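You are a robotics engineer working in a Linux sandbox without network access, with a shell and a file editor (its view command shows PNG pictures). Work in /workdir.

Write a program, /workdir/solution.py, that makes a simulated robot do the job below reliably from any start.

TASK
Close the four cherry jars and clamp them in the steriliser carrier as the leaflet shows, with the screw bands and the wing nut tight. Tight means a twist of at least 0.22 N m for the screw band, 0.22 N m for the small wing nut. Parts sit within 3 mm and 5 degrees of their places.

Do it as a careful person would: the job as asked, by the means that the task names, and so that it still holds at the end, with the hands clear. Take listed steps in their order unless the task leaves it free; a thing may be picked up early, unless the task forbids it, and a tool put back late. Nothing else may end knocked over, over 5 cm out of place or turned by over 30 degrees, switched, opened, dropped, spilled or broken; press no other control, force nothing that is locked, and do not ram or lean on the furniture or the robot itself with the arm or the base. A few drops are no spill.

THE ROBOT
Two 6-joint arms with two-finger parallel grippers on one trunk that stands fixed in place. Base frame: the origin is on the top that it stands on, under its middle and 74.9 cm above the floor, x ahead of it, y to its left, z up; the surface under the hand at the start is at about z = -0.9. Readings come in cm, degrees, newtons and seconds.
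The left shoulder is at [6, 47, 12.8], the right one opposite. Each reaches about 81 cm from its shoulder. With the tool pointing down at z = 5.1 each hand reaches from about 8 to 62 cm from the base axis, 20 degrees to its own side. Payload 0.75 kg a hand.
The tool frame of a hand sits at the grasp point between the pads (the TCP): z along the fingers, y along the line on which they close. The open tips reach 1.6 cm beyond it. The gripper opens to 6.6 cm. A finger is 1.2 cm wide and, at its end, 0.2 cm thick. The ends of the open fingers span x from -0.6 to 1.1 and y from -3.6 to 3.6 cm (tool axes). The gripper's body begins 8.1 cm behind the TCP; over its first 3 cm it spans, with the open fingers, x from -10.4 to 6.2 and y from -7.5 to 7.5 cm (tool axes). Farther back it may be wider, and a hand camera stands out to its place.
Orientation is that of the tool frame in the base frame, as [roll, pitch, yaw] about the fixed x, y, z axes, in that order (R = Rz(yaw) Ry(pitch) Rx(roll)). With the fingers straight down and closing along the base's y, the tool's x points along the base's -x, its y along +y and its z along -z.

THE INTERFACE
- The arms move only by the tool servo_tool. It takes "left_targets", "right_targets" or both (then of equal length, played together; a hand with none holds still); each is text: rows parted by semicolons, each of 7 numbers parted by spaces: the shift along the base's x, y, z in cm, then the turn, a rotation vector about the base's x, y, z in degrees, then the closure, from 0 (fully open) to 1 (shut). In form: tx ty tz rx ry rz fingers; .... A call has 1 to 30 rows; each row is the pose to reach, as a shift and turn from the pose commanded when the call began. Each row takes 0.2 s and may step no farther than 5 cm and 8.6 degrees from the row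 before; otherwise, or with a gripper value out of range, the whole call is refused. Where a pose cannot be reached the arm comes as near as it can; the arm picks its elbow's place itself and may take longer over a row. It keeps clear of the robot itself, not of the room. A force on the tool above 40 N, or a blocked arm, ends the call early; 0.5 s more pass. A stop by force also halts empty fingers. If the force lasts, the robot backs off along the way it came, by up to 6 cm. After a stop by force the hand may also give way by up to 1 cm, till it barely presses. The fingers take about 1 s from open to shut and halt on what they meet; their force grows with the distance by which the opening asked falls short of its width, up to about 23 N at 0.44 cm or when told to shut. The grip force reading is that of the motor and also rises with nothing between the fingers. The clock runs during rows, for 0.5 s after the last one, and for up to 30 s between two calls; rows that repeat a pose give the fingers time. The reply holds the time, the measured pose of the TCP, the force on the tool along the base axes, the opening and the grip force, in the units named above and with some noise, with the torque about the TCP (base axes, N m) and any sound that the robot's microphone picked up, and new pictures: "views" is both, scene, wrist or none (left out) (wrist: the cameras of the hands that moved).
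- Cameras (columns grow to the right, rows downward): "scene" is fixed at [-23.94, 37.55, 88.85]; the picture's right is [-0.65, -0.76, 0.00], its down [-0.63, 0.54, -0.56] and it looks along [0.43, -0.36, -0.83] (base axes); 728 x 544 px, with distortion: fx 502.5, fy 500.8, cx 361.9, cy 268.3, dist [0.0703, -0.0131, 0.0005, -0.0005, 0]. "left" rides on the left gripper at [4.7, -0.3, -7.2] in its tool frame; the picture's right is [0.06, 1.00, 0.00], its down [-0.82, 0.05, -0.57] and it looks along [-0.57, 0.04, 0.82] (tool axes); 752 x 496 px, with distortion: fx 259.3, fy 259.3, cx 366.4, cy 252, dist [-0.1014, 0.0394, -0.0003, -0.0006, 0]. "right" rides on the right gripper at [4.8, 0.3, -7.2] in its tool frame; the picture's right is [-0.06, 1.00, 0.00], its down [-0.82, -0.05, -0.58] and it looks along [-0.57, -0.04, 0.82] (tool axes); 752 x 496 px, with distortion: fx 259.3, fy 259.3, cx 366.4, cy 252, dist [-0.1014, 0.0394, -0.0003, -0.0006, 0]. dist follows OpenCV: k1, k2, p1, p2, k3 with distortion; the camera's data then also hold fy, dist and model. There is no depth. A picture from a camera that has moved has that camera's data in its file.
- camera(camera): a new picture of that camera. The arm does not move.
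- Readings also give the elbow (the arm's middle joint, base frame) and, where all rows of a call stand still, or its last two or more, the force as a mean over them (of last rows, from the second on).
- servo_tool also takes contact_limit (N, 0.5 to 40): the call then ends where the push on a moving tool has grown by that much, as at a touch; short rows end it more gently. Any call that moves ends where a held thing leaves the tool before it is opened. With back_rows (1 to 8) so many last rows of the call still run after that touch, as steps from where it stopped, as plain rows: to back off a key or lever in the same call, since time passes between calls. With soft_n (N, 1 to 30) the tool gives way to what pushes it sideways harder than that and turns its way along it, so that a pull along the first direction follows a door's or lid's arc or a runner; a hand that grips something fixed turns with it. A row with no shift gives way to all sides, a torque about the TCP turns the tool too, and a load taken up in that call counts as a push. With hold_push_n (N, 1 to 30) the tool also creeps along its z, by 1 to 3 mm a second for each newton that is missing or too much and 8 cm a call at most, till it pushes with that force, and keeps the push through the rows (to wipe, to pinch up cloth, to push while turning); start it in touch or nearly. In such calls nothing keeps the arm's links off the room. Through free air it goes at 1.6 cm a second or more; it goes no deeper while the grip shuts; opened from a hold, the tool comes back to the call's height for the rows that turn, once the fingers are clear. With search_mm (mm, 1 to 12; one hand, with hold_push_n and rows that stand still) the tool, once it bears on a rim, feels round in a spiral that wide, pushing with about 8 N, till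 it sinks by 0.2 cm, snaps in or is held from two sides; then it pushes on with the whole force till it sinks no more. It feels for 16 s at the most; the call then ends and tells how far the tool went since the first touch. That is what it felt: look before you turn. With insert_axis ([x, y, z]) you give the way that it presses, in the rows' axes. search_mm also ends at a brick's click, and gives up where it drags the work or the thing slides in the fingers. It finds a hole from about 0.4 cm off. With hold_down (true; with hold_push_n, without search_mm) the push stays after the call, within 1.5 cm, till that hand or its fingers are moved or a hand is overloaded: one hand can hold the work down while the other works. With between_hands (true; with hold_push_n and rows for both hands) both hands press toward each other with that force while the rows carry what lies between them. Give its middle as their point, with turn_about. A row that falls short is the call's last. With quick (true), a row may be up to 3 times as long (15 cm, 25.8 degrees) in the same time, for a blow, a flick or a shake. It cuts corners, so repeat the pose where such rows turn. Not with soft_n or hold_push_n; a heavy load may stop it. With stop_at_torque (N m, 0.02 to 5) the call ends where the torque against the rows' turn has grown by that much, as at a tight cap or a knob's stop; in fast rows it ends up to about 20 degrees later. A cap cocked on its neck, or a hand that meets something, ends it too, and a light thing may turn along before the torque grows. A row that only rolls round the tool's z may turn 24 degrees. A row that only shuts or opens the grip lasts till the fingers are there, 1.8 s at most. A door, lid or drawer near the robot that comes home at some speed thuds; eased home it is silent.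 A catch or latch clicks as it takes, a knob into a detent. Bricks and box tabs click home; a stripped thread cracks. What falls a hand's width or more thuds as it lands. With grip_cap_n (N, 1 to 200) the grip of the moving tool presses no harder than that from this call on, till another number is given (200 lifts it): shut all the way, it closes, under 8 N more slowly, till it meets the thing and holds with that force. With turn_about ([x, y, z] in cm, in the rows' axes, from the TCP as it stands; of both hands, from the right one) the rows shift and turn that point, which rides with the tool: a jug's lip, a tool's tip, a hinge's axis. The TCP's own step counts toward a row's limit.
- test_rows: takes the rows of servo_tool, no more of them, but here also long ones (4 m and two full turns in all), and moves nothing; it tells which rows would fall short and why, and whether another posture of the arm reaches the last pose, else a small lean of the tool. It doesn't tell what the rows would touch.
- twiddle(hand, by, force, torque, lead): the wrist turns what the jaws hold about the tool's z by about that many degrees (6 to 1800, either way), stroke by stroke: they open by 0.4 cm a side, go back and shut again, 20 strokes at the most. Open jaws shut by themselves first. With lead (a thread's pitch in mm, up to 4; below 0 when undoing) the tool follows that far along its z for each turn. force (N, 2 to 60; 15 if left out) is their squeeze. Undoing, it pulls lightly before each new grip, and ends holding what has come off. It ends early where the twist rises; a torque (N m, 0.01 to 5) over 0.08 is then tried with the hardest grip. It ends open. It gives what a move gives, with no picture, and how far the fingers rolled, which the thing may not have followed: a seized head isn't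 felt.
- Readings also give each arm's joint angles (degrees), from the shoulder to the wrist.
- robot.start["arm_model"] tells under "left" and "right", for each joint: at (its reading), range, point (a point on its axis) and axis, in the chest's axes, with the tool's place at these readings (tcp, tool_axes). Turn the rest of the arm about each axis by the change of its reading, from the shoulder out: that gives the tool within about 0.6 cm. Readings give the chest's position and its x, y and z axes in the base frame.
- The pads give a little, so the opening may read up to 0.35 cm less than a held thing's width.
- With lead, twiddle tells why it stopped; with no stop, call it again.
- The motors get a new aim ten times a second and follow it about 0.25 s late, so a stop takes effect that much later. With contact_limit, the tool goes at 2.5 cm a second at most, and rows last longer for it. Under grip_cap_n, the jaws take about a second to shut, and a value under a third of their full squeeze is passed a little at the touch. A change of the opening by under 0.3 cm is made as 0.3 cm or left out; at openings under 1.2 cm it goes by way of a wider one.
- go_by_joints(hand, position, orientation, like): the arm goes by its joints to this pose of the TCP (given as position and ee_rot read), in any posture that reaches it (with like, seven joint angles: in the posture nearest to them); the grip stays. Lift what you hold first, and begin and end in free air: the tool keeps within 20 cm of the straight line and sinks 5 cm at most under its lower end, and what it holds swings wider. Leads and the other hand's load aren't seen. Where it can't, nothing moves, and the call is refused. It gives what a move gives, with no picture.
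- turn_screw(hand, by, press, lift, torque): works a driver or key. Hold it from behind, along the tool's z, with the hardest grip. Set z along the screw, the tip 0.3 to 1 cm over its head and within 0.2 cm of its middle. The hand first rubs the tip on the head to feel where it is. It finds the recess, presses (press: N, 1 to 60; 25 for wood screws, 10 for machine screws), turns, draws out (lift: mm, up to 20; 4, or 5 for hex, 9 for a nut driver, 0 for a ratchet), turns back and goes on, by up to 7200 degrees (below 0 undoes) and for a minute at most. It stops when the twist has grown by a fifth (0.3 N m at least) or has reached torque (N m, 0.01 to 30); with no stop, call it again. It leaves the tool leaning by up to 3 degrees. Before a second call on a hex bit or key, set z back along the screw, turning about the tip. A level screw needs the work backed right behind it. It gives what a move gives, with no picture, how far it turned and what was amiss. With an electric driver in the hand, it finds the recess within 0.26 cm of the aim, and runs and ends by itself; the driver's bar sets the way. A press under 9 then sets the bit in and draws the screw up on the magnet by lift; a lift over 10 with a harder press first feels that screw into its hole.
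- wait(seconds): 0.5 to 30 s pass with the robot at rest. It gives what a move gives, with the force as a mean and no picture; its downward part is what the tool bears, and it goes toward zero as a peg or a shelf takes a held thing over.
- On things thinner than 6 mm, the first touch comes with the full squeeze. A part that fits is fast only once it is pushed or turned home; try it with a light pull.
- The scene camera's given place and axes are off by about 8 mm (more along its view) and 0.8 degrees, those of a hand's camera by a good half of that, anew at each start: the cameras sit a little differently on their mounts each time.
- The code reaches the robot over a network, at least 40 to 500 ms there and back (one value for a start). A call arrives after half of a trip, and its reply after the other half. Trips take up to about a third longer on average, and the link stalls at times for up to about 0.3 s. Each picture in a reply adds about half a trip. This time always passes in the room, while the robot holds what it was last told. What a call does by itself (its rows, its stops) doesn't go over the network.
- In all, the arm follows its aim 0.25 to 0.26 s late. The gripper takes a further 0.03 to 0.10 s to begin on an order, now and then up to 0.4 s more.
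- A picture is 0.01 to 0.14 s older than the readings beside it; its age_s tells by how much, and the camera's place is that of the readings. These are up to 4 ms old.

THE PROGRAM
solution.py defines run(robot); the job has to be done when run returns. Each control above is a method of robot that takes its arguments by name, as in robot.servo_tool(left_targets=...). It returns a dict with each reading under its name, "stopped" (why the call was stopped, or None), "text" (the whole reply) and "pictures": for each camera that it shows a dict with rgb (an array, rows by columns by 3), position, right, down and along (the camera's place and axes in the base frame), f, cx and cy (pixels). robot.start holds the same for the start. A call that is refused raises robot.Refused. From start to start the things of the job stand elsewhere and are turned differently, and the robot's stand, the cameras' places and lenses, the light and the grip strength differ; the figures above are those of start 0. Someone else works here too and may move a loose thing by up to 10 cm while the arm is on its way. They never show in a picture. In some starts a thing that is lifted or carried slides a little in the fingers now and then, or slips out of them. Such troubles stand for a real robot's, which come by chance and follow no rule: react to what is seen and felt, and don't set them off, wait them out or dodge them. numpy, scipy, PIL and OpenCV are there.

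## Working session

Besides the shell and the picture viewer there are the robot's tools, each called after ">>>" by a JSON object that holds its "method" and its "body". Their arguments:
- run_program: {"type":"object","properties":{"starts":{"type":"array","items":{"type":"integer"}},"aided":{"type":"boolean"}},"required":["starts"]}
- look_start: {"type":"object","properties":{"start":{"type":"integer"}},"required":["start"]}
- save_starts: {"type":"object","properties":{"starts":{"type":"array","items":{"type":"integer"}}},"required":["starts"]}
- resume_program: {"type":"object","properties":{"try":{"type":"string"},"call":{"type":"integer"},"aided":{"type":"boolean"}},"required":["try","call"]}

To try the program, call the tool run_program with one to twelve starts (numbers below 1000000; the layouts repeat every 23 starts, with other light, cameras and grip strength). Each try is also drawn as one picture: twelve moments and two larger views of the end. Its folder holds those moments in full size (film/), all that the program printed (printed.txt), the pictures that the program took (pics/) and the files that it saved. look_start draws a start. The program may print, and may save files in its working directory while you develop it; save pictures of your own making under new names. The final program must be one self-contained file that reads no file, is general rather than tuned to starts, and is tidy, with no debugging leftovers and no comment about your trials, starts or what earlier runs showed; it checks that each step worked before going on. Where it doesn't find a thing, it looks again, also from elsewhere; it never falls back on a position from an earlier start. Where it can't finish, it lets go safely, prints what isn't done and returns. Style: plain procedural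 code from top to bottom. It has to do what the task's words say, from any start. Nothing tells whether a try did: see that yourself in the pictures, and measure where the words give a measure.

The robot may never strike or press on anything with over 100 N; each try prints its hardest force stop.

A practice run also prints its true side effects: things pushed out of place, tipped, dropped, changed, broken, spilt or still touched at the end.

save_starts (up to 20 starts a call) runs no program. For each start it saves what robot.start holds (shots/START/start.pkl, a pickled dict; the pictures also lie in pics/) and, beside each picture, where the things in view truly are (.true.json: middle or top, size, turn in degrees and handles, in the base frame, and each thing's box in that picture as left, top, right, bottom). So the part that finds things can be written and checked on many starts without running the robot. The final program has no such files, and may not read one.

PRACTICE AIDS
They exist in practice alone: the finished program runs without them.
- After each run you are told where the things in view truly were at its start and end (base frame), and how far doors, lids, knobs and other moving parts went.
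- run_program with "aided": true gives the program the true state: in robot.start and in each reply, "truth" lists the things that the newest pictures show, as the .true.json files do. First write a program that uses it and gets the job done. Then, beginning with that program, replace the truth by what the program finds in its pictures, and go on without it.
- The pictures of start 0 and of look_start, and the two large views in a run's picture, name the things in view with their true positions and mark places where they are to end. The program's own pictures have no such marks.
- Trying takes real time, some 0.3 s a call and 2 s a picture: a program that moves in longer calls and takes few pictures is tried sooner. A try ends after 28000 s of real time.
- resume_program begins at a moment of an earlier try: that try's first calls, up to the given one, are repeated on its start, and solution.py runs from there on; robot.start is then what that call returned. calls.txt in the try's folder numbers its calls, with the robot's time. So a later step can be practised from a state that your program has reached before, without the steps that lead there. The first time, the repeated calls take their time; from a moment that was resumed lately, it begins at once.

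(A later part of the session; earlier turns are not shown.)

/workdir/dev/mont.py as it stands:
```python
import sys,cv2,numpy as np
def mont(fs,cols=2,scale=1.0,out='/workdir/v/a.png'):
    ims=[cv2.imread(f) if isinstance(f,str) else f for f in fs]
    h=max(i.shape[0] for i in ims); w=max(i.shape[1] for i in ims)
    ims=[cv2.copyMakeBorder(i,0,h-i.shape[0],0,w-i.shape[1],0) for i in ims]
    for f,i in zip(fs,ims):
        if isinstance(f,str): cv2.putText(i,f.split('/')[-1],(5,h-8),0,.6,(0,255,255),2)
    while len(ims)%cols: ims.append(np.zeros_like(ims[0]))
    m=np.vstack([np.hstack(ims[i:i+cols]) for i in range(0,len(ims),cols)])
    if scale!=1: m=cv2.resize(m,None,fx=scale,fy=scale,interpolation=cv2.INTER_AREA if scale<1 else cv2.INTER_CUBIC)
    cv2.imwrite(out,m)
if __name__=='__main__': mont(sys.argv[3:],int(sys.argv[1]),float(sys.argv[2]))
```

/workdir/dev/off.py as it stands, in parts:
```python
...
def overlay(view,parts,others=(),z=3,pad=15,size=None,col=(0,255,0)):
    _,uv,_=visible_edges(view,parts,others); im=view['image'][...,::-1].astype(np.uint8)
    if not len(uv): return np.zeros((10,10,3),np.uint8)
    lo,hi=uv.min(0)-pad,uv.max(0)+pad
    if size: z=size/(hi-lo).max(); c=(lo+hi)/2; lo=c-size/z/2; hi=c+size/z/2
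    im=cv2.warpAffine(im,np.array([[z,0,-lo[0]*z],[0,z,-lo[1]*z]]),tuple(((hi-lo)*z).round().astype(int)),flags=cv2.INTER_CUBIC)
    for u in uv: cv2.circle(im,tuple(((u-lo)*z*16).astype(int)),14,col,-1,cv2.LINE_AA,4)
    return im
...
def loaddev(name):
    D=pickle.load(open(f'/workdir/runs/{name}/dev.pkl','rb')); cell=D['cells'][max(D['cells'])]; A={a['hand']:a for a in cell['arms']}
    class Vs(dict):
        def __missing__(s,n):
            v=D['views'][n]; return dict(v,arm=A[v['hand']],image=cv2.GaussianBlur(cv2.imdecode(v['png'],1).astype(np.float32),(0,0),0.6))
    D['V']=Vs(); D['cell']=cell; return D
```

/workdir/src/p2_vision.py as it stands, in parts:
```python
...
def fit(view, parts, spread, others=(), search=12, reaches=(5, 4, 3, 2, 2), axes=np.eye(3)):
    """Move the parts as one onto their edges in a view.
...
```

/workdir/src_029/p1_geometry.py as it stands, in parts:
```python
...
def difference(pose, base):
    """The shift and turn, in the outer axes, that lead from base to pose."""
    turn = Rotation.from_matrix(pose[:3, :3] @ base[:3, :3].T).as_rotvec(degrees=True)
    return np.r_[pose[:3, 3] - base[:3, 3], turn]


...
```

```bash
cd /workdir/dev && cat > t48.py <<'E'
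from off import *
A=[];B=[]
for run in sys.argv[1:]:
    D=loaddev(run); seen=set()
    for f in D['fits']:
        k=f['parts'][0]['kind']; w=f['where'].split('>')[-1]
        if k!='stopper' or (f['n'],w) in seen or w=='in_hand': continue
        seen.add((f['n'],w)); v=D['V'][f['n']]
        p,s,_=fit(v,f['parts'],f['spread'],f['others'],**f['k'])
        if f['share']>.3 and (norm(difference(p,f['pose'])[:3])>.25 or s<.5):
            print(run,f['n'],w,'%.2f %.2f'%(f['share'],s),difference(p,f['pose'])); A.append(overlay(v,[dict(kind=k,pose=f['pose'])],size=220)); B.append(overlay(v,[dict(kind=k,pose=p)],size=220))
cv2.imwrite('../v/a.png',np.vstack([np.hstack(A[:7]),np.hstack(B[:7])]))
E
OMP_NUM_THREADS=1 python3 t48.py 028_start0 028_start3 029_start1
```

```text
028_start0 67 take_over 0.72 0.47 [-0.05  0.9  -0.02  0.23  0.   -0.09]
028_start0 69 take_over 0.70 0.46 [ 0.06 -0.49  0.7  -0.11 -0.01  0.32]
028_start0 156 close_in 0.87 0.45 [ 0.02 -0.01 -0.   -0.    0.    0.  ]
028_start3 65 take_over 0.85 0.42 [ 0.38  0.09 -0.11 -0.07 -0.    0.2 ]
028_start3 67 take_over 0.85 0.40 [ 0.04  0.32  0.02 -0.32  0.    0.08]
028_start3 158 close_in 0.81 0.48 [ 0.01 -0.04 -0.02  0.01  0.    0.04]
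029_start1 286 close_in 0.60 0.64 [-0.04  0.39  0.11 -0.01  0.   -0.03]
029_start1 292 close_in 0.54 0.55 [-0.09  0.59  0.09 -0.    0.   -0.02]
029_start1 315 inspect 0.64 0.54 [-0.01 -0.3   0.23 -0.05 -0.27  0.01]
029_start1 316 close_in 0.74 0.49 [-0.02 -0.1  -0.03  0.01  0.   -0.08]
029_start1 318 close_in 0.55 0.39 [ 0.11 -0.09 -0.07  0.01  0.   -0.11]
029_start1 322 close_in 0.57 0.48 [ 0.   -0.05 -0.03  0.01  0.01 -0.07]
029_start1 337 inspect 0.53 0.46 [ 0.06 -0.05  0.06  0.24 -0.12 -0.  ]
```

View /workdir/v/a.png

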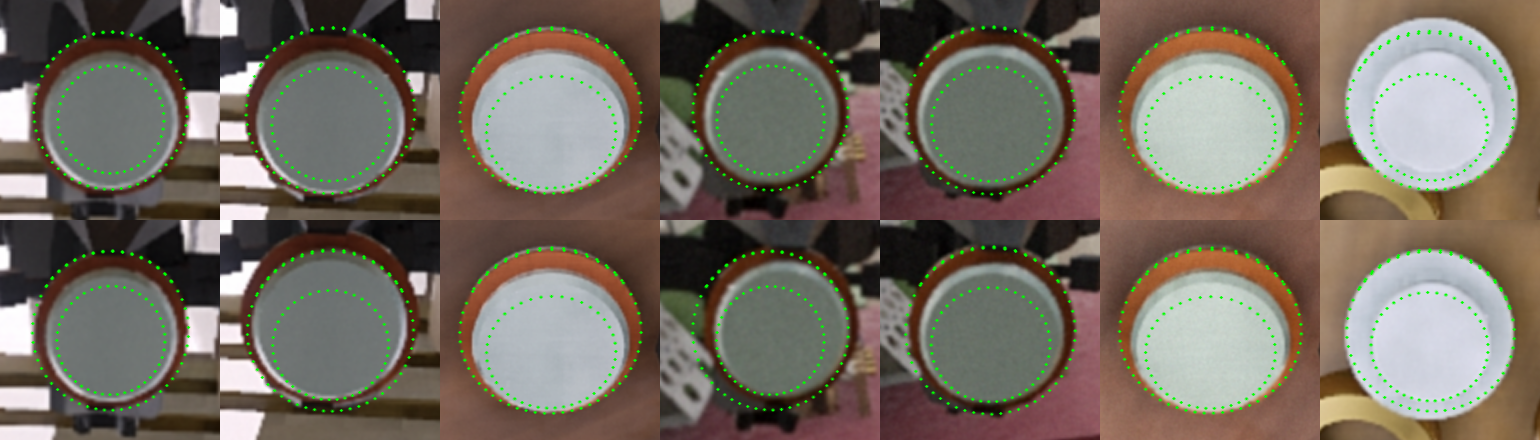

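```bash
cd /workdir && wc -l src/*.py && cat src/p4_task.py
```

```text
  105 src/p1_geometry.py
  365 src/p2_vision.py
  240 src/p3_motion.py
  611 src/p4_task.py
 1321 total


# ---------------------------------------------------------------- looking round

# Where the left hand looks from (x, y, z, heading) and at (x, y); the right hand mirrors it.
LOOKOUTS = [(20, 6, 30, -70, 21, 0), (10, 22, 30, -70, 8, 18), (25, 22, 30, -50, 26, 20),
            (36, 12, 28, -40, 46, 4), (42, 30, 30, -30, 48, 28), (28, 42, 30, -60, 28, 42)]
# Views of the carrier: distance toward the shoulder, sideways and up, and the hand's roll.
CARRIER_VIEWS = [(3, 0, 18, 0), (7, -6, 18, -70), (4, 0, 17, -140), (18, 10, 16, -10), (6, 7, 22, 70), (10, 0, 20, 140)]
TABLE_CORNERS = (-12, -55), (84, 60)
LEAST_SCORE = {"jar": 0.3, "stopper": 0.55, "band": 0.5, "cross": 0.45, "nut": 0.3, "leaflet": 0.3}


def scan(cell, arm):
    """Pictures of an arm's side of the table; each round turns the hand another way."""
    make_room(cell, arm)
    side, views = SIDE[arm["hand"]], []
    for x, y, z, heading, at_x, at_y in LOOKOUTS:
        heading += (0, 60, -40)[cell["rounds"] % 3]
        travel(cell, arm, tool_pose((x, y * side, z), heading * side, np.array([at_x - x, (at_y - y) * side, -z])))
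        views.append(look(arm))
    return views


def circle_carrier(cell, arm, centre):
    side, views = SIDE[arm["hand"]], []
    outward = bearing(centre - SHOULDER[arm["hand"]])
    for back, aside, up, roll in CARRIER_VIEWS:
        for farther in range(20):
            offset = direction(outward) * -(back + farther) + direction(outward + 90) * aside * side + Z * up
            goal = tool_pose(centre + offset, outward + roll * side, -offset)
            if reachable(arm, goal):
                travel(cell, arm, goal)
                views.append(dict(look(arm), aimed=True))
                break
    return views


def list_parts(cell, views):
    """Note the loose parts that the views show, clear of the robot, the carrier and the leaflet."""
    cell["loose"] = []
    for kind in ("leaflet", "stopper", "cross", "jar", "band", "nut"):
        posts = posts_of(cell)
        wanted = len(SEATS.get(kind, [None])) - sum(part["kind"] == kind for part in cell["placed"])
        found = [{"kind": kind, "pose": pose} for score, pose in spot(kind, views, *TABLE_CORNERS, cell["table"])
                 if score > LEAST_SCORE[kind] and (norm(posts[:, :2] - pose[:2, 3], axis=1) - posts[:, 2]).min() > 0.5
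                 and sum(name == kind and norm(place - pose[:3, 3]) < 3 for name, place in cell["mistaken"]) < 2]
        cell["loose"] += found[:wanted]
    cell["rounds"] += 1


def survey(cell):
    """Look over the whole table anew."""
    views = [view for arm in cell["arms"] for view in scan(cell, arm)]
    if not cell["placed"]:
        for _, pose in spot("carrier", views, *TABLE_CORNERS, cell["table"])[:1]:
            cell["carrier"] = pose
    list_parts(cell, views)


def get_bearings(cell):
    """Find the carrier, calibrate both arms on it and find the parts."""
    for _ in range(3):
        views, carrier = [], None
        for arm in cell["arms"]:
            seen = scan(cell, arm)
            note_wood(arm, seen)
            found = [entry for view in seen for entry in spot("carrier", [view], (0, -40), (60, 40), cell["table"])[:1]]
            if found:
                carrier = max(found, key=lambda entry: entry[0])[1]
                views += seen + circle_carrier(cell, arm, carrier[:3, 3])
        carrier = None if carrier is None else calibrate(cell["arms"], views, carrier)
        if carrier is not None:
            cell.update(carrier=carrier, table=carrier[2, 3])
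            list_parts(cell, views)
            return
        cell["rounds"] += 1
    raise RuntimeError("the carrier was not found")


def find_assembly(cell, view, others=()):
    """The carrier's pose as this view shows it, or None."""
    pose, share, _ = fit(view, assembly(cell), [0.3, 0.3, 0.05, 0.1, 0.1, 2], others)
    if share < 0.4:
        return None
    cell["carrier"] = frame((*pose[:2, 3], cell["table"]), Z * bearing(pose[:, 0]))
    return pose


# ---------------------------------------------------------------- planning grips

# Where the parts end, in the carrier's frame; a band and the nut on the start of their thread.
SEATS = {"jar": [frame((x, y, 0.8)) for x, y in WELLS], "stopper": [frame((x, y, 7.4)) for x, y in WELLS],
         "band": [frame((x, y, 7.6)) for x, y in WELLS], "cross": [frame(Z * 9.3, Z * 45)], "nut": [frame(Z * 12.2)]}
# How each is held: the height and width of the pinch and its place along the tool's x, the turns of the
# hand to the part and the turn after which the grip repeats; how deep the part goes into its seat, and
# how much of that may be left when it is let go.
GRIPS = {
    "jar": {"height": 4.9, "widths": [5.5], "forward": 0.25, "twists": [0], "period": 15, "depth": 1.6, "left": 0.35},
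    "stopper": {"height": 1.1, "widths": [4.8], "forward": 0.25, "twists": [0], "period": 15, "depth": 0.6, "left": 0.25},
    "band": {"height": 1.15, "widths": [5.65], "forward": 0.25, "twists": [0], "period": 15, "depth": 1.0, "left": 0.3},
    "cross": {"height": 1.35, "widths": [2.3], "forward": 0.25, "twists": [45, 20, 70], "period": 90, "depth": 3.2, "left": 0.6},
    "nut": {"height": 1.15, "widths": [1.6, 5.3], "forward": 0.15, "twists": [-22, 22, 0, 90], "period": 180, "depth": 0.3,
            "left": 0.3},
}
LEANS = (0, 8, -8, 16, 24, -16, 32, -24, 40)
HOVER = 3.2
AWKWARD = 1.0
MEETING_POINT = (25, 0, 46)


def grip_of(kind, lean, twist, forward):
    """The tool's pose in the frame of the part that it holds."""
    height = GRIPS[kind]["height"] + 0.004 * abs(lean) * (kind == "stopper")
    return frame(Z * height, Z * twist) @ frame(rotation=Y * (180 - lean)) @ frame((-forward, 0, -1.0))


def best_turn(arm, pose, grip, period, rise, posts, roll=0):
    """Of the part's like turns, the one with the most room for the hand, as (merit, pose)."""
    best = (-np.inf, pose)
    for yaw in range(0, 360, period):
        turned = moved(pose, turn=Z * yaw)
        tool = turned @ grip
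        if reachable(arm, moved(tool, Z * rise)) and reachable(arm, tool):
            room, joints = clearance(tool, posts), joints_for(arm, tool)
            merit = min(room, 1.5) - 0.002 * abs(joints[5] - roll) - 0.003 * max(42 - joints[2], 0) ** 2
            if room > 0.3 and merit > best[0]:
                best = (merit, turned)
    return best


def plan_route(cell, part, pose, target, seated=True):
    """The best way for one hand to take a part from a pose to a target; its merit is -inf if there is none."""
    kind, spec = part["kind"], GRIPS[part["kind"]]
    screwed_at_once = seated and kind == "nut"
    rest = dict(cell, loose=[other for other in cell["loose"] if other is not part])
    around_part, around_target = posts_of(rest, pose[:3, 3]), posts_of(rest, target[:3, 3])
    best = {"merit": -np.inf}
    for lean in [0] if screwed_at_once else LEANS:
        for rank, twist in enumerate(spec["twists"]):
            for arm in cell["arms"]:
                way = (kind, arm["hand"], lean, twist)
                cost = 0.04 * abs(lean) + 0.2 * rank
                cost += 0.5 * sum(old == way and norm(place - pose[:3, 3]) < 2 for old, place in cell["tried"])
                if best["merit"] >= 3 - cost:
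                    continue
                grip = grip_of(kind, lean, twist, spec["forward"])
                taking, start = best_turn(arm, pose, grip, spec["period"], HOVER, around_part)
                giving, end = best_turn(arm, target, grip, 90 if seated and kind == "cross" else 15,
                                        spec["depth"] + 1, around_target, -90 * screwed_at_once)
                if taking + giving - cost > best["merit"]:
                    best = {"merit": taking + giving - cost, "way": way, "arm": arm, "part": part, "grip": grip,
                            "from": start, "to": end}
    return best


def free_places(cell, part):
    """Places on the table where there is room for the part."""
    posts = posts_of(dict(cell, loose=[other for other in cell["loose"] if other is not part]))
    size = max(np.hypot(x, y) + radius for x, y, _, radius, _, _ in SHAPES[part["kind"]]["solids"])
    places = [np.array([x, y, cell["table"]]) for x in range(10, 50, 2) for y in range(-30, 31, 2)]
    return [place for place in places if (norm(posts[:, :2] - place[:2], axis=1) - posts[:, 2]).min() > size + 1.5]


def plan_relay(cell, part, target, merit):
    """A route to the free place from which the part goes on best, and with over that merit, or None."""
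    places = sorted(free_places(cell, part), key=lambda place: max(norm(place - shoulder) for shoulder in SHOULDER.values()))
    best = None
    for place in places[:60]:
        route = plan_route(cell, part, part["pose"], frame(place), seated=False)
        if route["merit"] > -np.inf and (onward := plan_route(cell, part, route["to"], target)["merit"]) > merit:
            best, merit = route, onward
        if merit > 2:
            break
    return best


def plan_righting(cell, pose):
    """A route that takes a jar from its side, at that pose, to a free place upright, or None."""
    part, best = {"kind": "jar", "pose": pose}, {"merit": -np.inf}
    posts = np.vstack([posts_of(cell), (0, 0, 1e3, cell["table"] + 0.5)])
    for arm in cell["arms"]:
        places = sorted(free_places(cell, part), key=lambda place: abs(norm(place - SHOULDER[arm["hand"]]) - 36))
        for lean in (-45, 45, -35, 35, -55, 55, -65):
            grip = grip_of("jar", lean, 180 * (lean < 0), GRIPS["jar"]["forward"])
            taking, start = best_turn(arm, pose, grip, 360, HOVER, posts)
            for place in places[:12] if taking > -np.inf else []:
                giving, end = best_turn(arm, frame(place), grip, 15, HOVER, posts)
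                merit = taking + giving - 0.02 * abs(abs(lean) - 45)
                if merit > best["merit"]:
                    best = {"merit": merit, "way": ("jar", arm["hand"], lean), "arm": arm, "part": part, "grip": grip,
                            "from": start, "to": end}
    return best if "arm" in best else None


# ---------------------------------------------------------------- picking and placing

def holds(arm, kind):
    return arm["closure"] == 1 and any(abs(reading(arm, "grip_width") - width) < 0.45 for width in GRIPS[kind]["widths"])


def tilt(pose):
    return np.degrees(np.arccos(min(pose[2, 2], 1)))


def level(pose):
    return frame(pose[:3, 3], Z * bearing(pose[:, 0]))


def rise(arm, height):
    here = tool_of(arm)
    move_freely(arm, upright_path(arm, here, here[2, 3], here[2, 3] + height)[1:], pace=1.5)


def close_in(cell, arm, kind, pose, grip, view, others):
    """Bring the open fingers round a part that the view shows, and shut them on it."""
    for height in (HOVER, 0, None):
        pose, share, _ = fit(view, [{"kind": kind, "pose": pose}], [0.5, 0.5, 0.1, 0.1, 0.1, 6], others, search=20)
        if share < 0.4:
            return False
        goal = moved((level(pose) if tilt(pose) < 45 else pose) @ grip, Z * (height or 0))
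        if height:
            move_freely(arm, upright_path(arm, goal, max(tool_of(arm)[2, 3], goal[2, 3]), goal[2, 3]), pace=3)
        elif norm(goal[:2, 3] - tool_of(arm)[:2, 3]) > 0.2:
            settle(arm, moved(goal, Z * (tool_of(arm)[2, 3] - goal[2, 3])), upright=0.5)
        if not height and not settle(arm, goal, sideways=0.12):
            return False
        if height is not None:
            view = look(arm)
    shut(arm)
    return holds(arm, kind)


def lookout_over(cell, arm, tool):
    """A pose well above a grip, and back along the fingers where there is room, so that the part shows."""
    poses = [moved(tool, 13 * tool[:3, 2] / tool[2, 2] * (share, share, 1)) for share in (1, 0.5, 0)]
    return next((pose for pose in poses if reachable(arm, pose) and clearance(pose, posts_of(cell)) > 0.8), poses[-1])


def recognise(cell, view, kind, pose):
    """The pose of the part that a close view shows near the noted one, or None. A jar may lie on its side."""
    place = np.r_[apply(pose, 2.9 * Z)[:2], cell["table"]]
    if kind != "jar":
        found = [seen for score, seen in spot(kind, [view], place - 14, place + 14, cell["table"])
                 if score > LEAST_SCORE[kind] and norm(seen[:3, 3] - place) < 3]
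        return nearest_turn(found[0], pose, GRIPS[kind]["period"]) if found else None
    as_noted = [moved(pose, (x, y, 0)) for x in (-1.4, 0, 1.4) for y in (-1.4, 0, 1.4)]
    on_its_side = [frame(place, Z * yaw) @ frame((-2.9, 0, 2.8), Y * 90) for yaw in range(0, 360, 15)]
    for guesses in (as_noted, on_its_side):
        seen, share = best_fit(view, kind, guesses, [0.7, 0.7, 0.1, 0.1, 0.1, 10], cell["loose"], search=18)
        if share > 0.57:
            return seen
    return None


def pick(cell, route):
    """Take a loose part off the table. Returns whether the hand holds it as the route has it."""
    arm, part, pose = route["arm"], route["part"], route["from"]
    kind, place = part["kind"], pose[:3, 3]
    cell["loose"] = [other for other in cell["loose"] if other is not part]
    cell["tried"].append((route["way"], place))
    make_room(cell, arm)
    if not travel(cell, arm, lookout_over(cell, arm, pose @ route["grip"])):
        return False
    view = look(arm)
    seen = recognise(cell, view, kind, pose)
    if seen is None:
        cell["mistaken"].append((kind, place))
        return False
    if tilt(seen) > tilt(pose) + 45:
        if righting := plan_righting(cell, seen):
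            relay(cell, righting)
        return False
    if close_in(cell, arm, kind, seen, route["grip"], view, cell["loose"]):
        rise(arm, 2)
        if kind not in ("stopper", "band") or not upside_down(look(arm), kind, tool_of(arm) @ inv(route["grip"])):
            return True
        turn_over(cell, route)
    set_down(cell, arm, kind, route["grip"], pose)
    return False


def in_hand(arm, kind, grip, view):
    """The held part as the view shows it, also where it has slid or swung in the fingers, or None."""
    tool = tool_of(arm)
    guesses = [moved(tool @ inv(grip), -Z * slide) for slide in (0, 0.4, 0.8, 1.2)]
    guesses += [tool @ frame(Z, Y * swing) @ frame(-Z) @ inv(grip) for swing in (-30, -18, -8, 8, 18, 30)]
    pose, share = best_fit(view, kind, guesses, [0.2, 0.1, 0.2, 0.5, 1.5, 3], favour=0.13, search=20, axes=tool[:3, :3])
    return {"kind": kind, "pose": pose} if share > 0.4 and holds(arm, kind) else None


def miss_of(arm, goal, foot):
    return apply(tool_of(arm), foot) - apply(goal, foot)


def dab(arm, goal, foot, depth, hang, offsets):
    """Dab the held part on its seat, at each of the offsets in turn. Returns whether it went in."""
    settle(arm, moved(goal, Z * (depth + 0.9)), foot, upright=0.3)
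    bias, rim = miss_of(arm, goal, foot), depth - 0.1
    above, below = tool_of(arm), moved(tool_of(arm), Z * (depth - 0.65 - bias[2]))
< truncated lines 307-308 >
...for(arm, below) + wrist_nudge(arm, foot, offset - bias)], pace=0.3)
        miss = miss_of(arm, goal, foot)
        if miss[2] < rim - max(0.2 - hang / 2, 0.08) or arm["halted"]:
            return not arm["halted"]
        bias, rim = bias + 0.6 * (miss - offset), max(rim, min(miss[2], depth + 0.25))
        move(arm, [joints_for(arm, above) + wrist_nudge(arm, foot, following - bias)], pace=1)
    return False


def lower(arm, goal, foot):
    """Lower the held part in short steps and press it home. Returns how far above the goal it stays."""
    gap = miss_of(arm, goal, foot)[2]
    while not arm["halted"]:
        if gap > 0.15:
            move(arm, [joints_for(arm, moved(tool_of(arm), -Z * min(gap + 0.1, 0.9)))], pace=0.3)
        if gap - miss_of(arm, goal, foot)[2] < 0.15:
            play(arm, np.linspace(arm["aim"], pressing(arm, 8), 4))
        before, gap = gap, miss_of(arm, goal, foot)[2]
        if before - gap < 0.1 or gap < -0.3:
            break
    return gap


def set_down(cell, arm, kind, grip, pose):
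    """Stand the part on the table if the hand still holds it, and let go. Returns whether it stands there."""
    if holds(arm, kind):
        travel(cell, arm, moved(pose @ grip, Z * 2), grip[2, 3])
    arrived = holds(arm, kind)
    if arrived:
        if kind == "jar" and (held := in_hand(arm, kind, grip, look(arm))):
            grip = inv(held["pose"]) @ tool_of(arm)
        settle(arm, moved(pose @ grip, Z * 0.6), sideways=0.3, upright=0.3)
        lower(arm, pose @ grip, inv(grip)[:3, 3])
        cell["loose"].append({"kind": kind, "pose": pose})
    let_go(arm)
    return arrived


def relay(cell, route):
    """Take a part to another place on the table. Returns whether it stands there."""
    return pick(cell, route) and set_down(cell, route["arm"], route["part"]["kind"], route["grip"], route["to"])


def take_over(cell, arm, kind, pose, grip):
    """Reach from the side for a part that the other hand holds out, and shut the fingers on it."""
    travel(cell, arm, pose @ frame(Z * 9) @ grip)
    for distance in (5, 2.5, 0, None):
        pose, share, _ = fit(look(arm), [{"kind": kind, "pose": pose}], [0.7, 0.7, 0.7, 1, 1, 1], search=30)
        if share < 0.4 or not settle(arm, pose @ frame(Z * (distance or 0)) @ grip, sideways=0.3, upright=0.2):
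            return False
    shut(arm)
    return holds(arm, kind)


def turn_over(cell, route):
    """Pass a part that lay upside down to the other hand, which stands it on the table upright."""
    giver, kind, posts = route["arm"], route["part"]["kind"], posts_of(cell)
    taker = next(arm for arm in cell["arms"] if arm is not giver)
    grip = grip_of(kind, 0, 90, GRIPS[kind]["forward"])
    _, pose = best_turn(giver, frame(MEETING_POINT, -X * 90 * SIDE[giver["hand"]]), route["grip"], 15, 0, posts)
    if not (travel(cell, giver, pose @ route["grip"], route["grip"][2, 3]) and holds(giver, kind)):
        return
    _, pose = best_turn(taker, turned_over(kind, tool_of(giver) @ inv(route["grip"])), grip, 180, 0, posts)
    free, holder = (giver, taker) if take_over(cell, taker, kind, pose, grip) else (taker, giver)
    let_go(free)
    move_freely(free, [joints_for(free, tool_of(free) @ frame(-Z * back)) for back in (2, 4, 6, 8)])
    park(cell, free)
    park(cell, holder)
    grip = grip if holder is taker else route["grip"]
    places = sorted(free_places(cell, route["part"]), key=lambda place: abs(norm(place - SHOULDER[holder["hand"]]) - 36))
    _, pose = max((best_turn(holder, frame(place), grip, 15, HOVER, posts) for place in places[:20]), key=lambda pair: pair[0])
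    set_down(cell, holder, kind, grip, pose)


def look_at_held(cell, arm, kind, grip):
    """The poses of the held part and of the carrier as a new picture shows them, or None."""
    view = look(arm)
    held = in_hand(arm, kind, grip, view)
    carrier = find_assembly(cell, view, [held]) if held else None
    return None if carrier is None or tilt(held["pose"]) > 15 else (held["pose"], carrier)


def insert(cell, arm, kind, grip, seat):
    """Put the held part, which hovers over its seat, into it. Returns whether it is felt and seen to be in."""
    depth, dabs = GRIPS[kind]["depth"], np.arange(24)
    spiral = direction(137.5 * dabs) * 0.035 * np.sqrt(np.maximum(dabs - 2, 0))[:, None]
    for offsets in np.split(spiral, 8):
        if not (seen := look_at_held(cell, arm, kind, grip)):
            return False
        pose, carrier = seen
        grip, target = inv(pose) @ tool_of(arm), carrier @ seat
        goal, foot = (target if kind == "cross" else nearest_turn(target, pose, 1)) @ grip, inv(grip)[:3, 3]
        # A stopper hangs a little short of home, as the fingertips meet the jar's rim first.
        hang = max(depth - apply(grip, FINGER[:2])[:, 2].min(), 0) * (kind == "stopper")
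        # The nut sinks so little that the rod's top has to be felt first.
        if kind == "nut":
            offsets = np.vstack([0.5 * X, offsets])
        if dab(arm, goal, foot, depth, hang, offsets) and holds(arm, kind):
            gap = lower(arm, moved(goal, Z * hang), foot)
            # The cross may catch on the step below the rod's thread.
            if kind == "cross" and 1 < gap < 2 and dab(arm, goal, foot, gap, 0, spiral[:12]):
                gap = lower(arm, goal, foot)
            if gap < GRIPS[kind]["left"] and (seen := look_at_held(cell, arm, kind, grip)):
                if sits_on(kind, inv(seen[1]) @ seen[0], seat):
                    return True
            rise(arm, depth + 1.2 - miss_of(arm, goal, foot)[2])
    return False


def inspect(cell, arm, kind, seat):
    """Where a part that should be on that seat is, in the carrier's frame, or None."""
    for attempt in range(3):
        if attempt:
            rise(arm, 2)
        view = look(arm)
        carrier = find_assembly(cell, view, [{"kind": kind, "pose": cell["carrier"] @ seat}])
        if carrier is not None:
            guesses = [carrier @ seat @ frame(rotation=Z * yaw) for yaw in (range(0, 180, 10) if kind == "nut" else [0])]
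            pose, share = best_fit(view, kind, guesses, [0.2, 0.2, 0.2, 1, 1, 5], assembly(cell))
            if share > 0.4:
                return nearest_turn(inv(carrier) @ pose, seat, 180)
    return None


def sits_on(kind, seen, seat):
    miss = difference(seen, seat)
    return norm(miss[:2]) < 0.45 and abs(miss[2]) < 0.5 and norm(miss[3:5]) < 5 and (kind != "cross" or abs(miss[5]) < 3.5)


# ---------------------------------------------------------------- screwing

# The turn of one stroke, the height of the part's foot when home, the push (N) while it runs down
# and at most while it is tightened, and the twist (N m) to aim for.
THREADS = {"band": {"stroke": 110, "home": 7.0, "push": (7, 22), "twist": 0.34},
           "nut": {"stroke": 180, "home": 11.5, "push": (4, 7), "twist": 0.4}}
SNUG, TIGHT = 0.1, 0.26


def plan_strokes(cell, kind, pose):
    """The arm and the part's turn with which a stroke has the most room."""
    grip, posts, best = grip_of(kind, 0, GRIPS[kind]["twists"][0], 0), posts_of(cell, pose[:3, 3]), (-np.inf, None, None)
    sweep = np.linspace(0, 110, 8)
    for arm in cell["arms"]:
        for yaw in range(0, 360, 5 if kind == "band" else 180):
            start = pose @ frame(rotation=Z * yaw)
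            roll = joints_for(arm, start @ grip)[5]
            if reachable(arm, moved(start @ grip, Z * 0.5)) and roll + sweep[-1] < HIGHEST[5]:
                room = min(clearance(start @ frame(-0.5 * Z, -Z * turn) @ grip, posts) for turn in sweep)
                merit = min(room, 1.5) - 0.001 * abs(roll + sweep[4]) - 0.02 * norm(tool_of(arm)[:3, 3] - pose[:3, 3])
                merit -= 0.1 * max(42 - joints_for(arm, start @ grip)[2], 0)
                if merit > best[0]:
                    best = (merit, arm, start)
    return best[1], best[2], grip


def turn_by(arm, angle):
    """Roll the tool on clockwise. Returns the torque that it meets then, its own friction included."""
    head_for(arm, arm["aim"] + min(angle, HIGHEST[5] - arm["aim"][5]) * ROLL)
    return reading(arm, "wrist_torque")[2]


def run_down(arm, thread, steps, friction):
    """Turn by a stroke with a light push, in so many steps. Returns whether the part came snug."""
    head_for(arm, pressing(arm, thread["push"][0]))
    for _ in range(steps):
        if turn_by(arm, thread["stroke"] / steps) > friction + SNUG:
            if np.mean([turn_by(arm, 2) for _ in range(3)]) > friction + SNUG:
                return True
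    return False


def tighten(arm, thread, friction):
    """Twist on by small steps, bearing down ever harder so that what is below can't turn along.

    Returns the highest twist that three steps in a row have shown.
    """
    twists, best, height = [0, 0], 0, tool_of(arm)[2, 3]
    for step, aim in enumerate(np.linspace(*(pressing(arm, push) for push in thread["push"]), 20)):
        head_for(arm, aim + 2.5 * step * ROLL)
        twists.append(reading(arm, "wrist_torque")[2] - friction)
        best = max(best, np.mean(twists[-3:]))
        if best > thread["twist"] or tool_of(arm)[2, 3] < height - 0.4 or (step > 8 and best < SNUG) or arm["halted"]:
            break
    return best


def screw_home(cell, kind, seat):
    """Run a band or the nut down its thread by strokes and tighten it."""
    thread, frictions, twists, snug = THREADS[kind], [0.07], [], False
    arm, pose, grip = plan_strokes(cell, kind, cell["carrier"] @ level(seat))
    if arm is None:
        raise RuntimeError(f"no hand can turn the {kind}")
    make_room(cell, arm)
    over = moved(pose @ grip, Z * HOVER)
    if norm(tool_of(arm)[:3, 3] - over[:3, 3]) > 3:
        travel(cell, arm, over)
    move_freely(arm, [within_reach(arm, over)])
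    settle(arm, true_tool(arm, within_reach(arm, moved(pose @ grip, Z * 1.7))), Z * 1.6, upright=0.3)
    seat = inv(cell["carrier"]) @ pose
    for _ in range(30):
        settle(arm, cell["carrier"] @ seat @ grip, sideways=0.2, upright=0.3)
        seen = inspect(cell, arm, kind, seat)
        if seen is None or not sits_on(kind, seen, seat):
            raise RuntimeError(f"the {kind} has come off its thread")
        seat = level(seen)
        settle(arm, cell["carrier"] @ seat @ grip @ frame(-X * (0.25 if snug else 0.1)), sideways=0.07)
        shut(arm)
        if not holds(arm, kind):
            let_go(arm)
            continue
        start, gap = arm["joints"][5], seat[2, 3] - thread["home"]
        if snug:
            twists.append(tighten(arm, thread, np.median(frictions)))
            snug = twists[-1] > SNUG
        else:
            snug = run_down(arm, thread, 7 if gap < 0.3 else 1, np.median(frictions))
        turned = arm["joints"][5] - start
        seat = seat @ frame(rotation=-Z * turned)
        let_go(arm)
        settle(arm, cell["carrier"] @ seat @ grip, sideways=0.15, upright=0.3)
        if twists and gap < 0.35 and max(twists) > max(thread["twist"] - 0.02 * (len(twists) - 1), TIGHT):
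            return
        back = turned if kind == "band" else 180 * round((arm["joints"][5] + 70) / 180)
        if back:
            seat = seat @ frame(rotation=Z * back)
            move_freely(arm, [arm["joints"] - back * ROLL])
            frictions.append(-reading(arm, "wrist_torque")[2])
    raise RuntimeError(f"the {kind} does not come tight")


# ---------------------------------------------------------------- the job

def empty_seats(cell, kind):
    taken = [part["seat"][:2, 3] for part in cell["placed"] if part["kind"] == kind]
    return [seat for seat in SEATS[kind] if all(norm(seat[:2, 3] - place) > 2 for place in taken)]


def choose_route(cell, kind, seats):
    """The part and seat to join next, so that the rest stay as easy as may be."""
    parts = [part for part in cell["loose"] if part["kind"] == kind]
    routes = [[plan_route(cell, part, part["pose"], cell["carrier"] @ seat) for seat in seats] for part in parts]
    merits = np.maximum([[route["merit"] for route in row] for row in routes], -10)
    row, column = max(zip(*linear_sum_assignment(-merits)), key=lambda pair: merits[pair])
    return parts[row], column, routes[row][column]


def install(cell, route):
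    """Carry the held part to its seat, fasten it and note it as placed. Returns whether that worked."""
    arm, grip, kind = route["arm"], route["grip"], route["part"]["kind"]
    seat, above = inv(cell["carrier"]) @ route["to"], GRIPS[kind]["depth"] + 1.5
    arrived = travel(cell, arm, moved(route["to"] @ grip, Z * above), grip[2, 3])
    for tries_left in (2, 1, 0):
        if not (arrived and insert(cell, arm, kind, grip, seat)):
            set_down(cell, arm, kind, grip, route["from"])
            return False
        if kind == "nut":
            start = arm["joints"][5]
            turn_by(arm, THREADS[kind]["stroke"])
            seat = seat @ frame(rotation=Z * (start - arm["joints"][5]))
        let_go(arm)
        rise(arm, HOVER)
        seen = inspect(cell, arm, kind, seat)
        if seen is None:
            return False
        if sits_on(kind, seen, seat):
            break
        if not (tries_left and close_in(cell, arm, kind, cell["carrier"] @ seen, grip, look(arm), assembly(cell))):
            raise RuntimeError(f"a {kind} sits askew")
        rise(arm, above)
    if kind in THREADS:
        screw_home(cell, kind, seen)
        seat[2, 3] = THREADS[kind]["home"]
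    cell["placed"].append({"kind": kind, "seat": seat})
    return True


def fit_all(cell, kind):
    """Put every part of one kind in its place."""
    setbacks = 0
    while seats := empty_seats(cell, kind):
        if setbacks > 6:
            raise RuntimeError(f"a {kind} could not be put in its place")
        if any(part["kind"] == kind for part in cell["loose"]):
            part, index, route = choose_route(cell, kind, seats)
            target = cell["carrier"] @ seats[index]
            if route["merit"] < AWKWARD and (detour := plan_relay(cell, part, target, route["merit"] + 0.7)):
                if relay(cell, detour):
                    setbacks += 0.5
                    continue
            elif route["merit"] > -np.inf and pick(cell, route) and install(cell, route):
                setbacks = 0
                continue
        setbacks += 1
        survey(cell)


def run(robot):
    cell = {"arms": [new_arm(robot, hand) for hand in ("right", "left")], "table": -0.5,
            "loose": [], "placed": [], "mistaken": [], "tried": [], "rounds": 0}
    try:
        get_bearings(cell)
        for kind in SEATS:
            fit_all(cell, kind)
        print("Done: the jars are closed and clamped.")
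    except (RuntimeError, robot.Refused) as error:
        missing = [f"{len(empty_seats(cell, kind))} x {kind}" for kind in SEATS if empty_seats(cell, kind)]
        print(f"Not done, as {error}. Still to be fitted:", ", ".join(missing))
    for arm in cell["arms"]:
        let_go(arm)
        park(cell, arm)
```

```bash
cd /workdir && cat src/p3_motion.py
```

```text
# ---------------------------------------------------------------- moving an arm

SAG = np.array([0, 0.7, 0.6, 0, 0.1, 0])                # how far each joint rests beyond its command
SLACK = np.array([0.2, 0.5, 0.42, 0.1, 0.13, 0.25])     # how far friction lets each joint trail
STIFFNESS = np.array([43, 265, 227, 78, 37, 10.4])      # N m per radian
LOWEST = np.array([-170, -80, 18, -100, 8, -170])
HIGHEST = np.array([170, 78, 153, 100, 123, 170])
ROLL = np.eye(6)[5]


def new_arm(robot, hand):
    joints = inverse(hand, read_tool(robot.start, hand))
    arm = {"robot": robot, "hand": hand, "reply": robot.start, "given mount": read_mount(robot.start, hand),
           "joints": joints, "aim": joints, "command": joints - SAG, "closure": 0.0, "slack": SLACK, "way": np.zeros(6)}
    set_errors(arm, np.zeros(18))
    return arm


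def reading(arm, name):
    return arm["reply"][arm["hand"] + "_" + name]


def tool_of(arm):
    return true_tool(arm, arm["joints"])


def rows_text(rows):
    return "; ".join(" ".join(f"{value:.4f}" for value in row) for row in rows)


def play(arm, aims, **options):
    """Send the joints through these aims, one to a row, and note whether something halted them."""
    hand, sag = arm["hand"], arm["aim"] - arm["command"]
    for first in range(0, len(aims), 30):
        batch, origin = aims[first:first + 30], forward(hand, arm["command"])
        rows = [[*difference(forward(hand, aim - sag), origin), arm["closure"]] for aim in batch]
        reply = arm["robot"].servo_tool(**{hand + "_targets": rows_text(rows)}, **options)
        arm["way"] = arm["way"] * (batch[-1] == arm["aim"])
        arm.update(reply=reply, joints=inverse(hand, read_tool(reply, hand)), aim=batch[-1], command=batch[-1] - sag)
        arm["halted"] = bool(reply["stopped"]) or any("out of reach" in key for key in reply)
        if arm["halted"]:
            arm.update(aim=arm["joints"], command=arm["joints"] - SAG)
            return


def head_for(arm, aim):
    """Take the joints' aim straight to another, in as few rows as may be."""
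    play(arm, np.linspace(arm["aim"], aim, int(abs(aim - arm["aim"]) @ (2, 2, 1, 1, 1, 1) / 8) + 2)[1:])


def look(arm):
    play(arm, [arm["aim"]], views="wrist")
    return make_view(arm, arm["reply"])


def relax(arm):
    head_for(arm, arm["joints"] + np.clip(arm["aim"] - arm["joints"], -SLACK / 2, SLACK / 2))


def shut(arm):
    arm["closure"] = 1
    relax(arm)
    play(arm, [arm["aim"]] * 2)


def let_go(arm):
    relax(arm)
    arm["closure"] = 0
    play(arm, [arm["aim"]] * 2)


def move(arm, goals, pace=4.5):
    """Go through joint goals at pace cm a row, leading each joint by what friction takes off."""
    aims, here = [arm["aim"]], arm["joints"]
    for goal in goals:
        way = np.clip((goal - here) / 0.05, -1, 1)
        count = int(abs(goal - here).max() / 0.5) + 1
        aims += list(np.linspace(here, goal, count + 1) + arm["slack"] * way)
        here = goal
    poses = [forward(arm["hand"], aim) for aim in aims]
    rows, last = [], poses[0]
    for aim, pose, following in zip(aims[1:], poses[1:], poses[2:]):
        step = difference(following, last)
        if norm(step[:3]) > pace or norm(step[3:]) > 8.2:
            rows.append(aim)
            last = pose
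    play(arm, rows + [aims[-1]] * 2)
    arm["way"] = way


def move_freely(arm, goals, pace=4.5):
    """Move through free air, and learn the joints' friction and sag from where they come to rest."""
    before, last_way = ([arm["joints"]] + goals)[-2], arm["way"]
    move(arm, goals, pace)
    if arm["halted"]:
        return
    way = arm["way"]
    overshoot = np.clip((arm["joints"] - goals[-1]) * way, -1, 1) * (way * last_way < -0.9) * (len(goals) == 1)
    slack = arm["slack"] = np.clip(arm["slack"] - 0.12 * overshoot, 0.4 * SLACK, 1.8 * SLACK)
    lag = np.clip(arm["aim"] - arm["joints"], -slack, slack)
    went = (arm["joints"] - before) * way > 0.3
    arm["aim"] = arm["joints"] + np.where(went, 0.3 * lag + 0.7 * slack * way, lag)


def wrist_nudge(arm, point, shift):
    """The change of the wrist's joints alone that shifts a point of the tool sideways."""
    tool = tool_of(arm)
    wrist = tool @ frame(-HAND * Z)
    turn = np.degrees(np.cross(Z, shift)) / (apply(tool, point)[2] - wrist[2, 3])
    return joints_for(arm, moved(wrist, turn=turn) @ frame(HAND * Z)) - arm["joints"]


def settle(arm, goal, point=ZERO, sideways=0.1, upright=0.15):
    """Bring a point of the tool to where the goal pose puts it. Returns whether it got near."""
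    for attempt in range(9):
        miss = apply(goal, point) - apply(tool_of(arm), point)
        askew = norm(difference(goal, tool_of(arm))[3:]) > 1.0
        if askew or norm(miss[:2]) > 0.3 or abs(miss[2]) > upright * (1 + attempt / 8):
            move_freely(arm, [joints_for(arm, goal)], pace=1.5)
        elif norm(miss[:2]) > sideways * (1 + attempt / 8):
            move_freely(arm, [arm["joints"] + wrist_nudge(arm, point, miss)])
        else:
            return True
        if arm["halted"]:
            return False
    return norm(apply(goal, point) - apply(tool_of(arm), point)) < 0.4


def pressing(arm, force):
    """The aim with which the tool, where it stands, bears down with that force."""
    heights = [forward(arm["hand"], arm["joints"] + step)[2, 3] for step in np.vstack([np.zeros(6), 0.01 * np.eye(6)])]
    give = np.degrees(-force * (np.array(heights[1:]) - heights[0]) / np.radians(0.01) / 100 / STIFFNESS)
    return arm["joints"] + give + arm["slack"] * np.sign(give) * (abs(give) > 0.02 * force)


def elbow_sticks_out(arm, joints):
    """Whether the elbow stands so far out beside the robot that it could meet a wall."""
    swing, shoulder = np.radians(joints[:2])
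    return SIDE[arm["hand"]] * UPPER_ARM * np.sin(shoulder) * np.sin(swing) > 8.3


def reachable(arm, pose):
    """Whether a pose is within the joints' ranges, and clear of the arm's base, the mast and any wall beside."""
    joints, shoulder = joints_for(arm, pose), SHOULDER[arm["hand"]]
    body = apply(pose, [(x, y, -9) for x in (-4.3, 0, 3.6) for y in (-7.5, -3.7, 0, 3.7, 7.5)]) - shoulder
    links = np.linspace(shoulder, apply(pose, -HAND * Z)) - MAST
    return bool(np.all(joints > LOWEST) and np.all(joints < HIGHEST) and not elbow_sticks_out(arm, joints)
                and norm(body[:, :2], axis=1).min() > 11 and norm(links[:, :2], axis=1).min() > 5
                and abs(links[-1, 1]) < 56 and abs(apply(pose, HAND_POINTS)[:, 1]).max() < 61)


def within_reach(arm, pose):
    """The joints for a pose, with the hand leant or shifted outward as far as the arm's reach and elbow demand."""
    outward = direction(bearing(pose[:3, 3] - SHOULDER[arm["hand"]]))
    for _ in range(60):
        joints = joints_for(arm, pose)
        stretched, cramped = joints[2] < LOWEST[2], joints[1] < 0 and elbow_sticks_out(arm, joints)
        if not (stretched or cramped):
            break
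        pose = moved(pose, 0.25 * outward * cramped, np.cross(outward, Z) * stretched)
    return np.clip(joints, LOWEST, HIGHEST)


# ---------------------------------------------------------------- keeping clear

# The robot's mast and arm bases as posts: x, y, radius, height over the table.
ROBOT_POSTS = [(0, 0, 5.8, 4), (0, 0, 4.5, 13), (*MAST[:2], 3.5, 100), (6, 47, 8, 20), (6, -47, 8, 20)]


def hand_points():
    """Points on the open hand: fingers, camera and body."""
    points = []
    for share in np.linspace(0, 1, 9):
        z, back, front, thick = np.array([1.6, -0.3, 0.8, 0.25]) + share * np.array([-5.0, -1.2, 1.1, 2.0])
        points += [(x, side * y, z) for x in np.linspace(back, front, 4) for y in (2.7, 3.3 + thick) for side in (-1, 1)]
    points += [(x, side * y, -3.7) for x in np.linspace(-1.8, 2.2, 5) for y in np.linspace(3, 7.6, 6) for side in (-1, 1)]
    points += [(x, y, -6.0) for x in (3, 4, 5, 6, 7) for y in (-2.2, -1.1, 0, 1.1, 2.2)]
    points += [(x, y, -8.1) for x in np.linspace(-5, 6.2, 7) for y in np.linspace(-7.5, 7.5, 9)]
    points += [(x, y, -8.1) for x in (-10.4, -8.5, -6.7) for y in np.linspace(-4, 4, 5)]
    return np.array(points)


HAND_POINTS = hand_points()


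def assembly(cell):
    """The carrier and what has been put into it."""
    return [{"kind": "carrier", "pose": cell["carrier"]}] + [
        {"kind": part["kind"], "pose": cell["carrier"] @ part["seat"]} for part in cell["placed"]]


def posts_of(cell, apart_from=None):
    """Everything that stands on the table as upright posts, but for those on one upright axis."""
    posts = [(x, y, radius, top + cell["table"]) for x, y, radius, top in ROBOT_POSTS]
    for part in cell["loose"] + (assembly(cell) if "carrier" in cell else []):
        for x, y, _, radius, _, top in SHAPES[part["kind"]]["solids"]:
            x, y, top = apply(part["pose"], (x, y, top))
            if apart_from is None or norm(apart_from[:2] - (x, y)) > 1:
                posts.append((x, y, radius, top))
    return np.array(posts)


def clearance(tool, posts):
    points = apply(tool, HAND_POINTS)[:, None]
    beside, above = norm(points[..., :2] - posts[:, :2], axis=2) - posts[:, 2], points[..., 2] - posts[:, 3]
    return np.maximum(beside, above).min()


def upright_path(arm, pose, start, end):
    return [within_reach(arm, moved(pose, Z * (height - pose[2, 3])))
            for height in np.linspace(start, end, int(abs(end - start) / 2) + 2)]


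def travel(cell, arm, goal, hanging=1.6):
    """Rise, cross over with what hangs under the tool clear of the rod, and come down on the goal."""
    height, here = cell["table"] + 14.8 + hanging, tool_of(arm)
    up = upright_path(arm, here, here[2, 3], max(height, here[2, 3]))
    down = upright_path(arm, goal, max(height, goal[2, 3]), goal[2, 3])
    posts, shares, crossings = posts_of(cell), np.linspace(0, 1, 13)[1:-1], []
    for rolled in (shares, np.clip(2 * shares - 1, 0, 1), np.clip(2 * shares, 0, 1), np.clip(3 * shares - 1, 0, 1)):
        poses = [true_tool(arm, up[-1] + (down[0] - up[-1]) * ([share] * 5 + [roll])) for share, roll in zip(shares, rolled)]
        crossings.append([moved(pose, Z * max(height - pose[2, 3], 0)) for pose in poses])
    crossing = max(crossings, key=lambda poses: min(2, *(clearance(pose, posts) for pose in poses)))
    move_freely(arm, up[1:] + [within_reach(arm, pose) for pose in crossing] + down)
    return norm(difference(tool_of(arm), true_tool(arm, down[-1]))[:3]) < 2.5


def park(cell, arm):
    side = SIDE[arm["hand"]]
    goal = tool_pose((28, 42 * side, 28), -50 * side)
    if norm(tool_of(arm)[:3, 3] - goal[:3, 3]) > 5:
        travel(cell, arm, goal)


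def make_room(cell, arm):
    for other in cell["arms"]:
        if other is not arm:
            park(cell, other)
```

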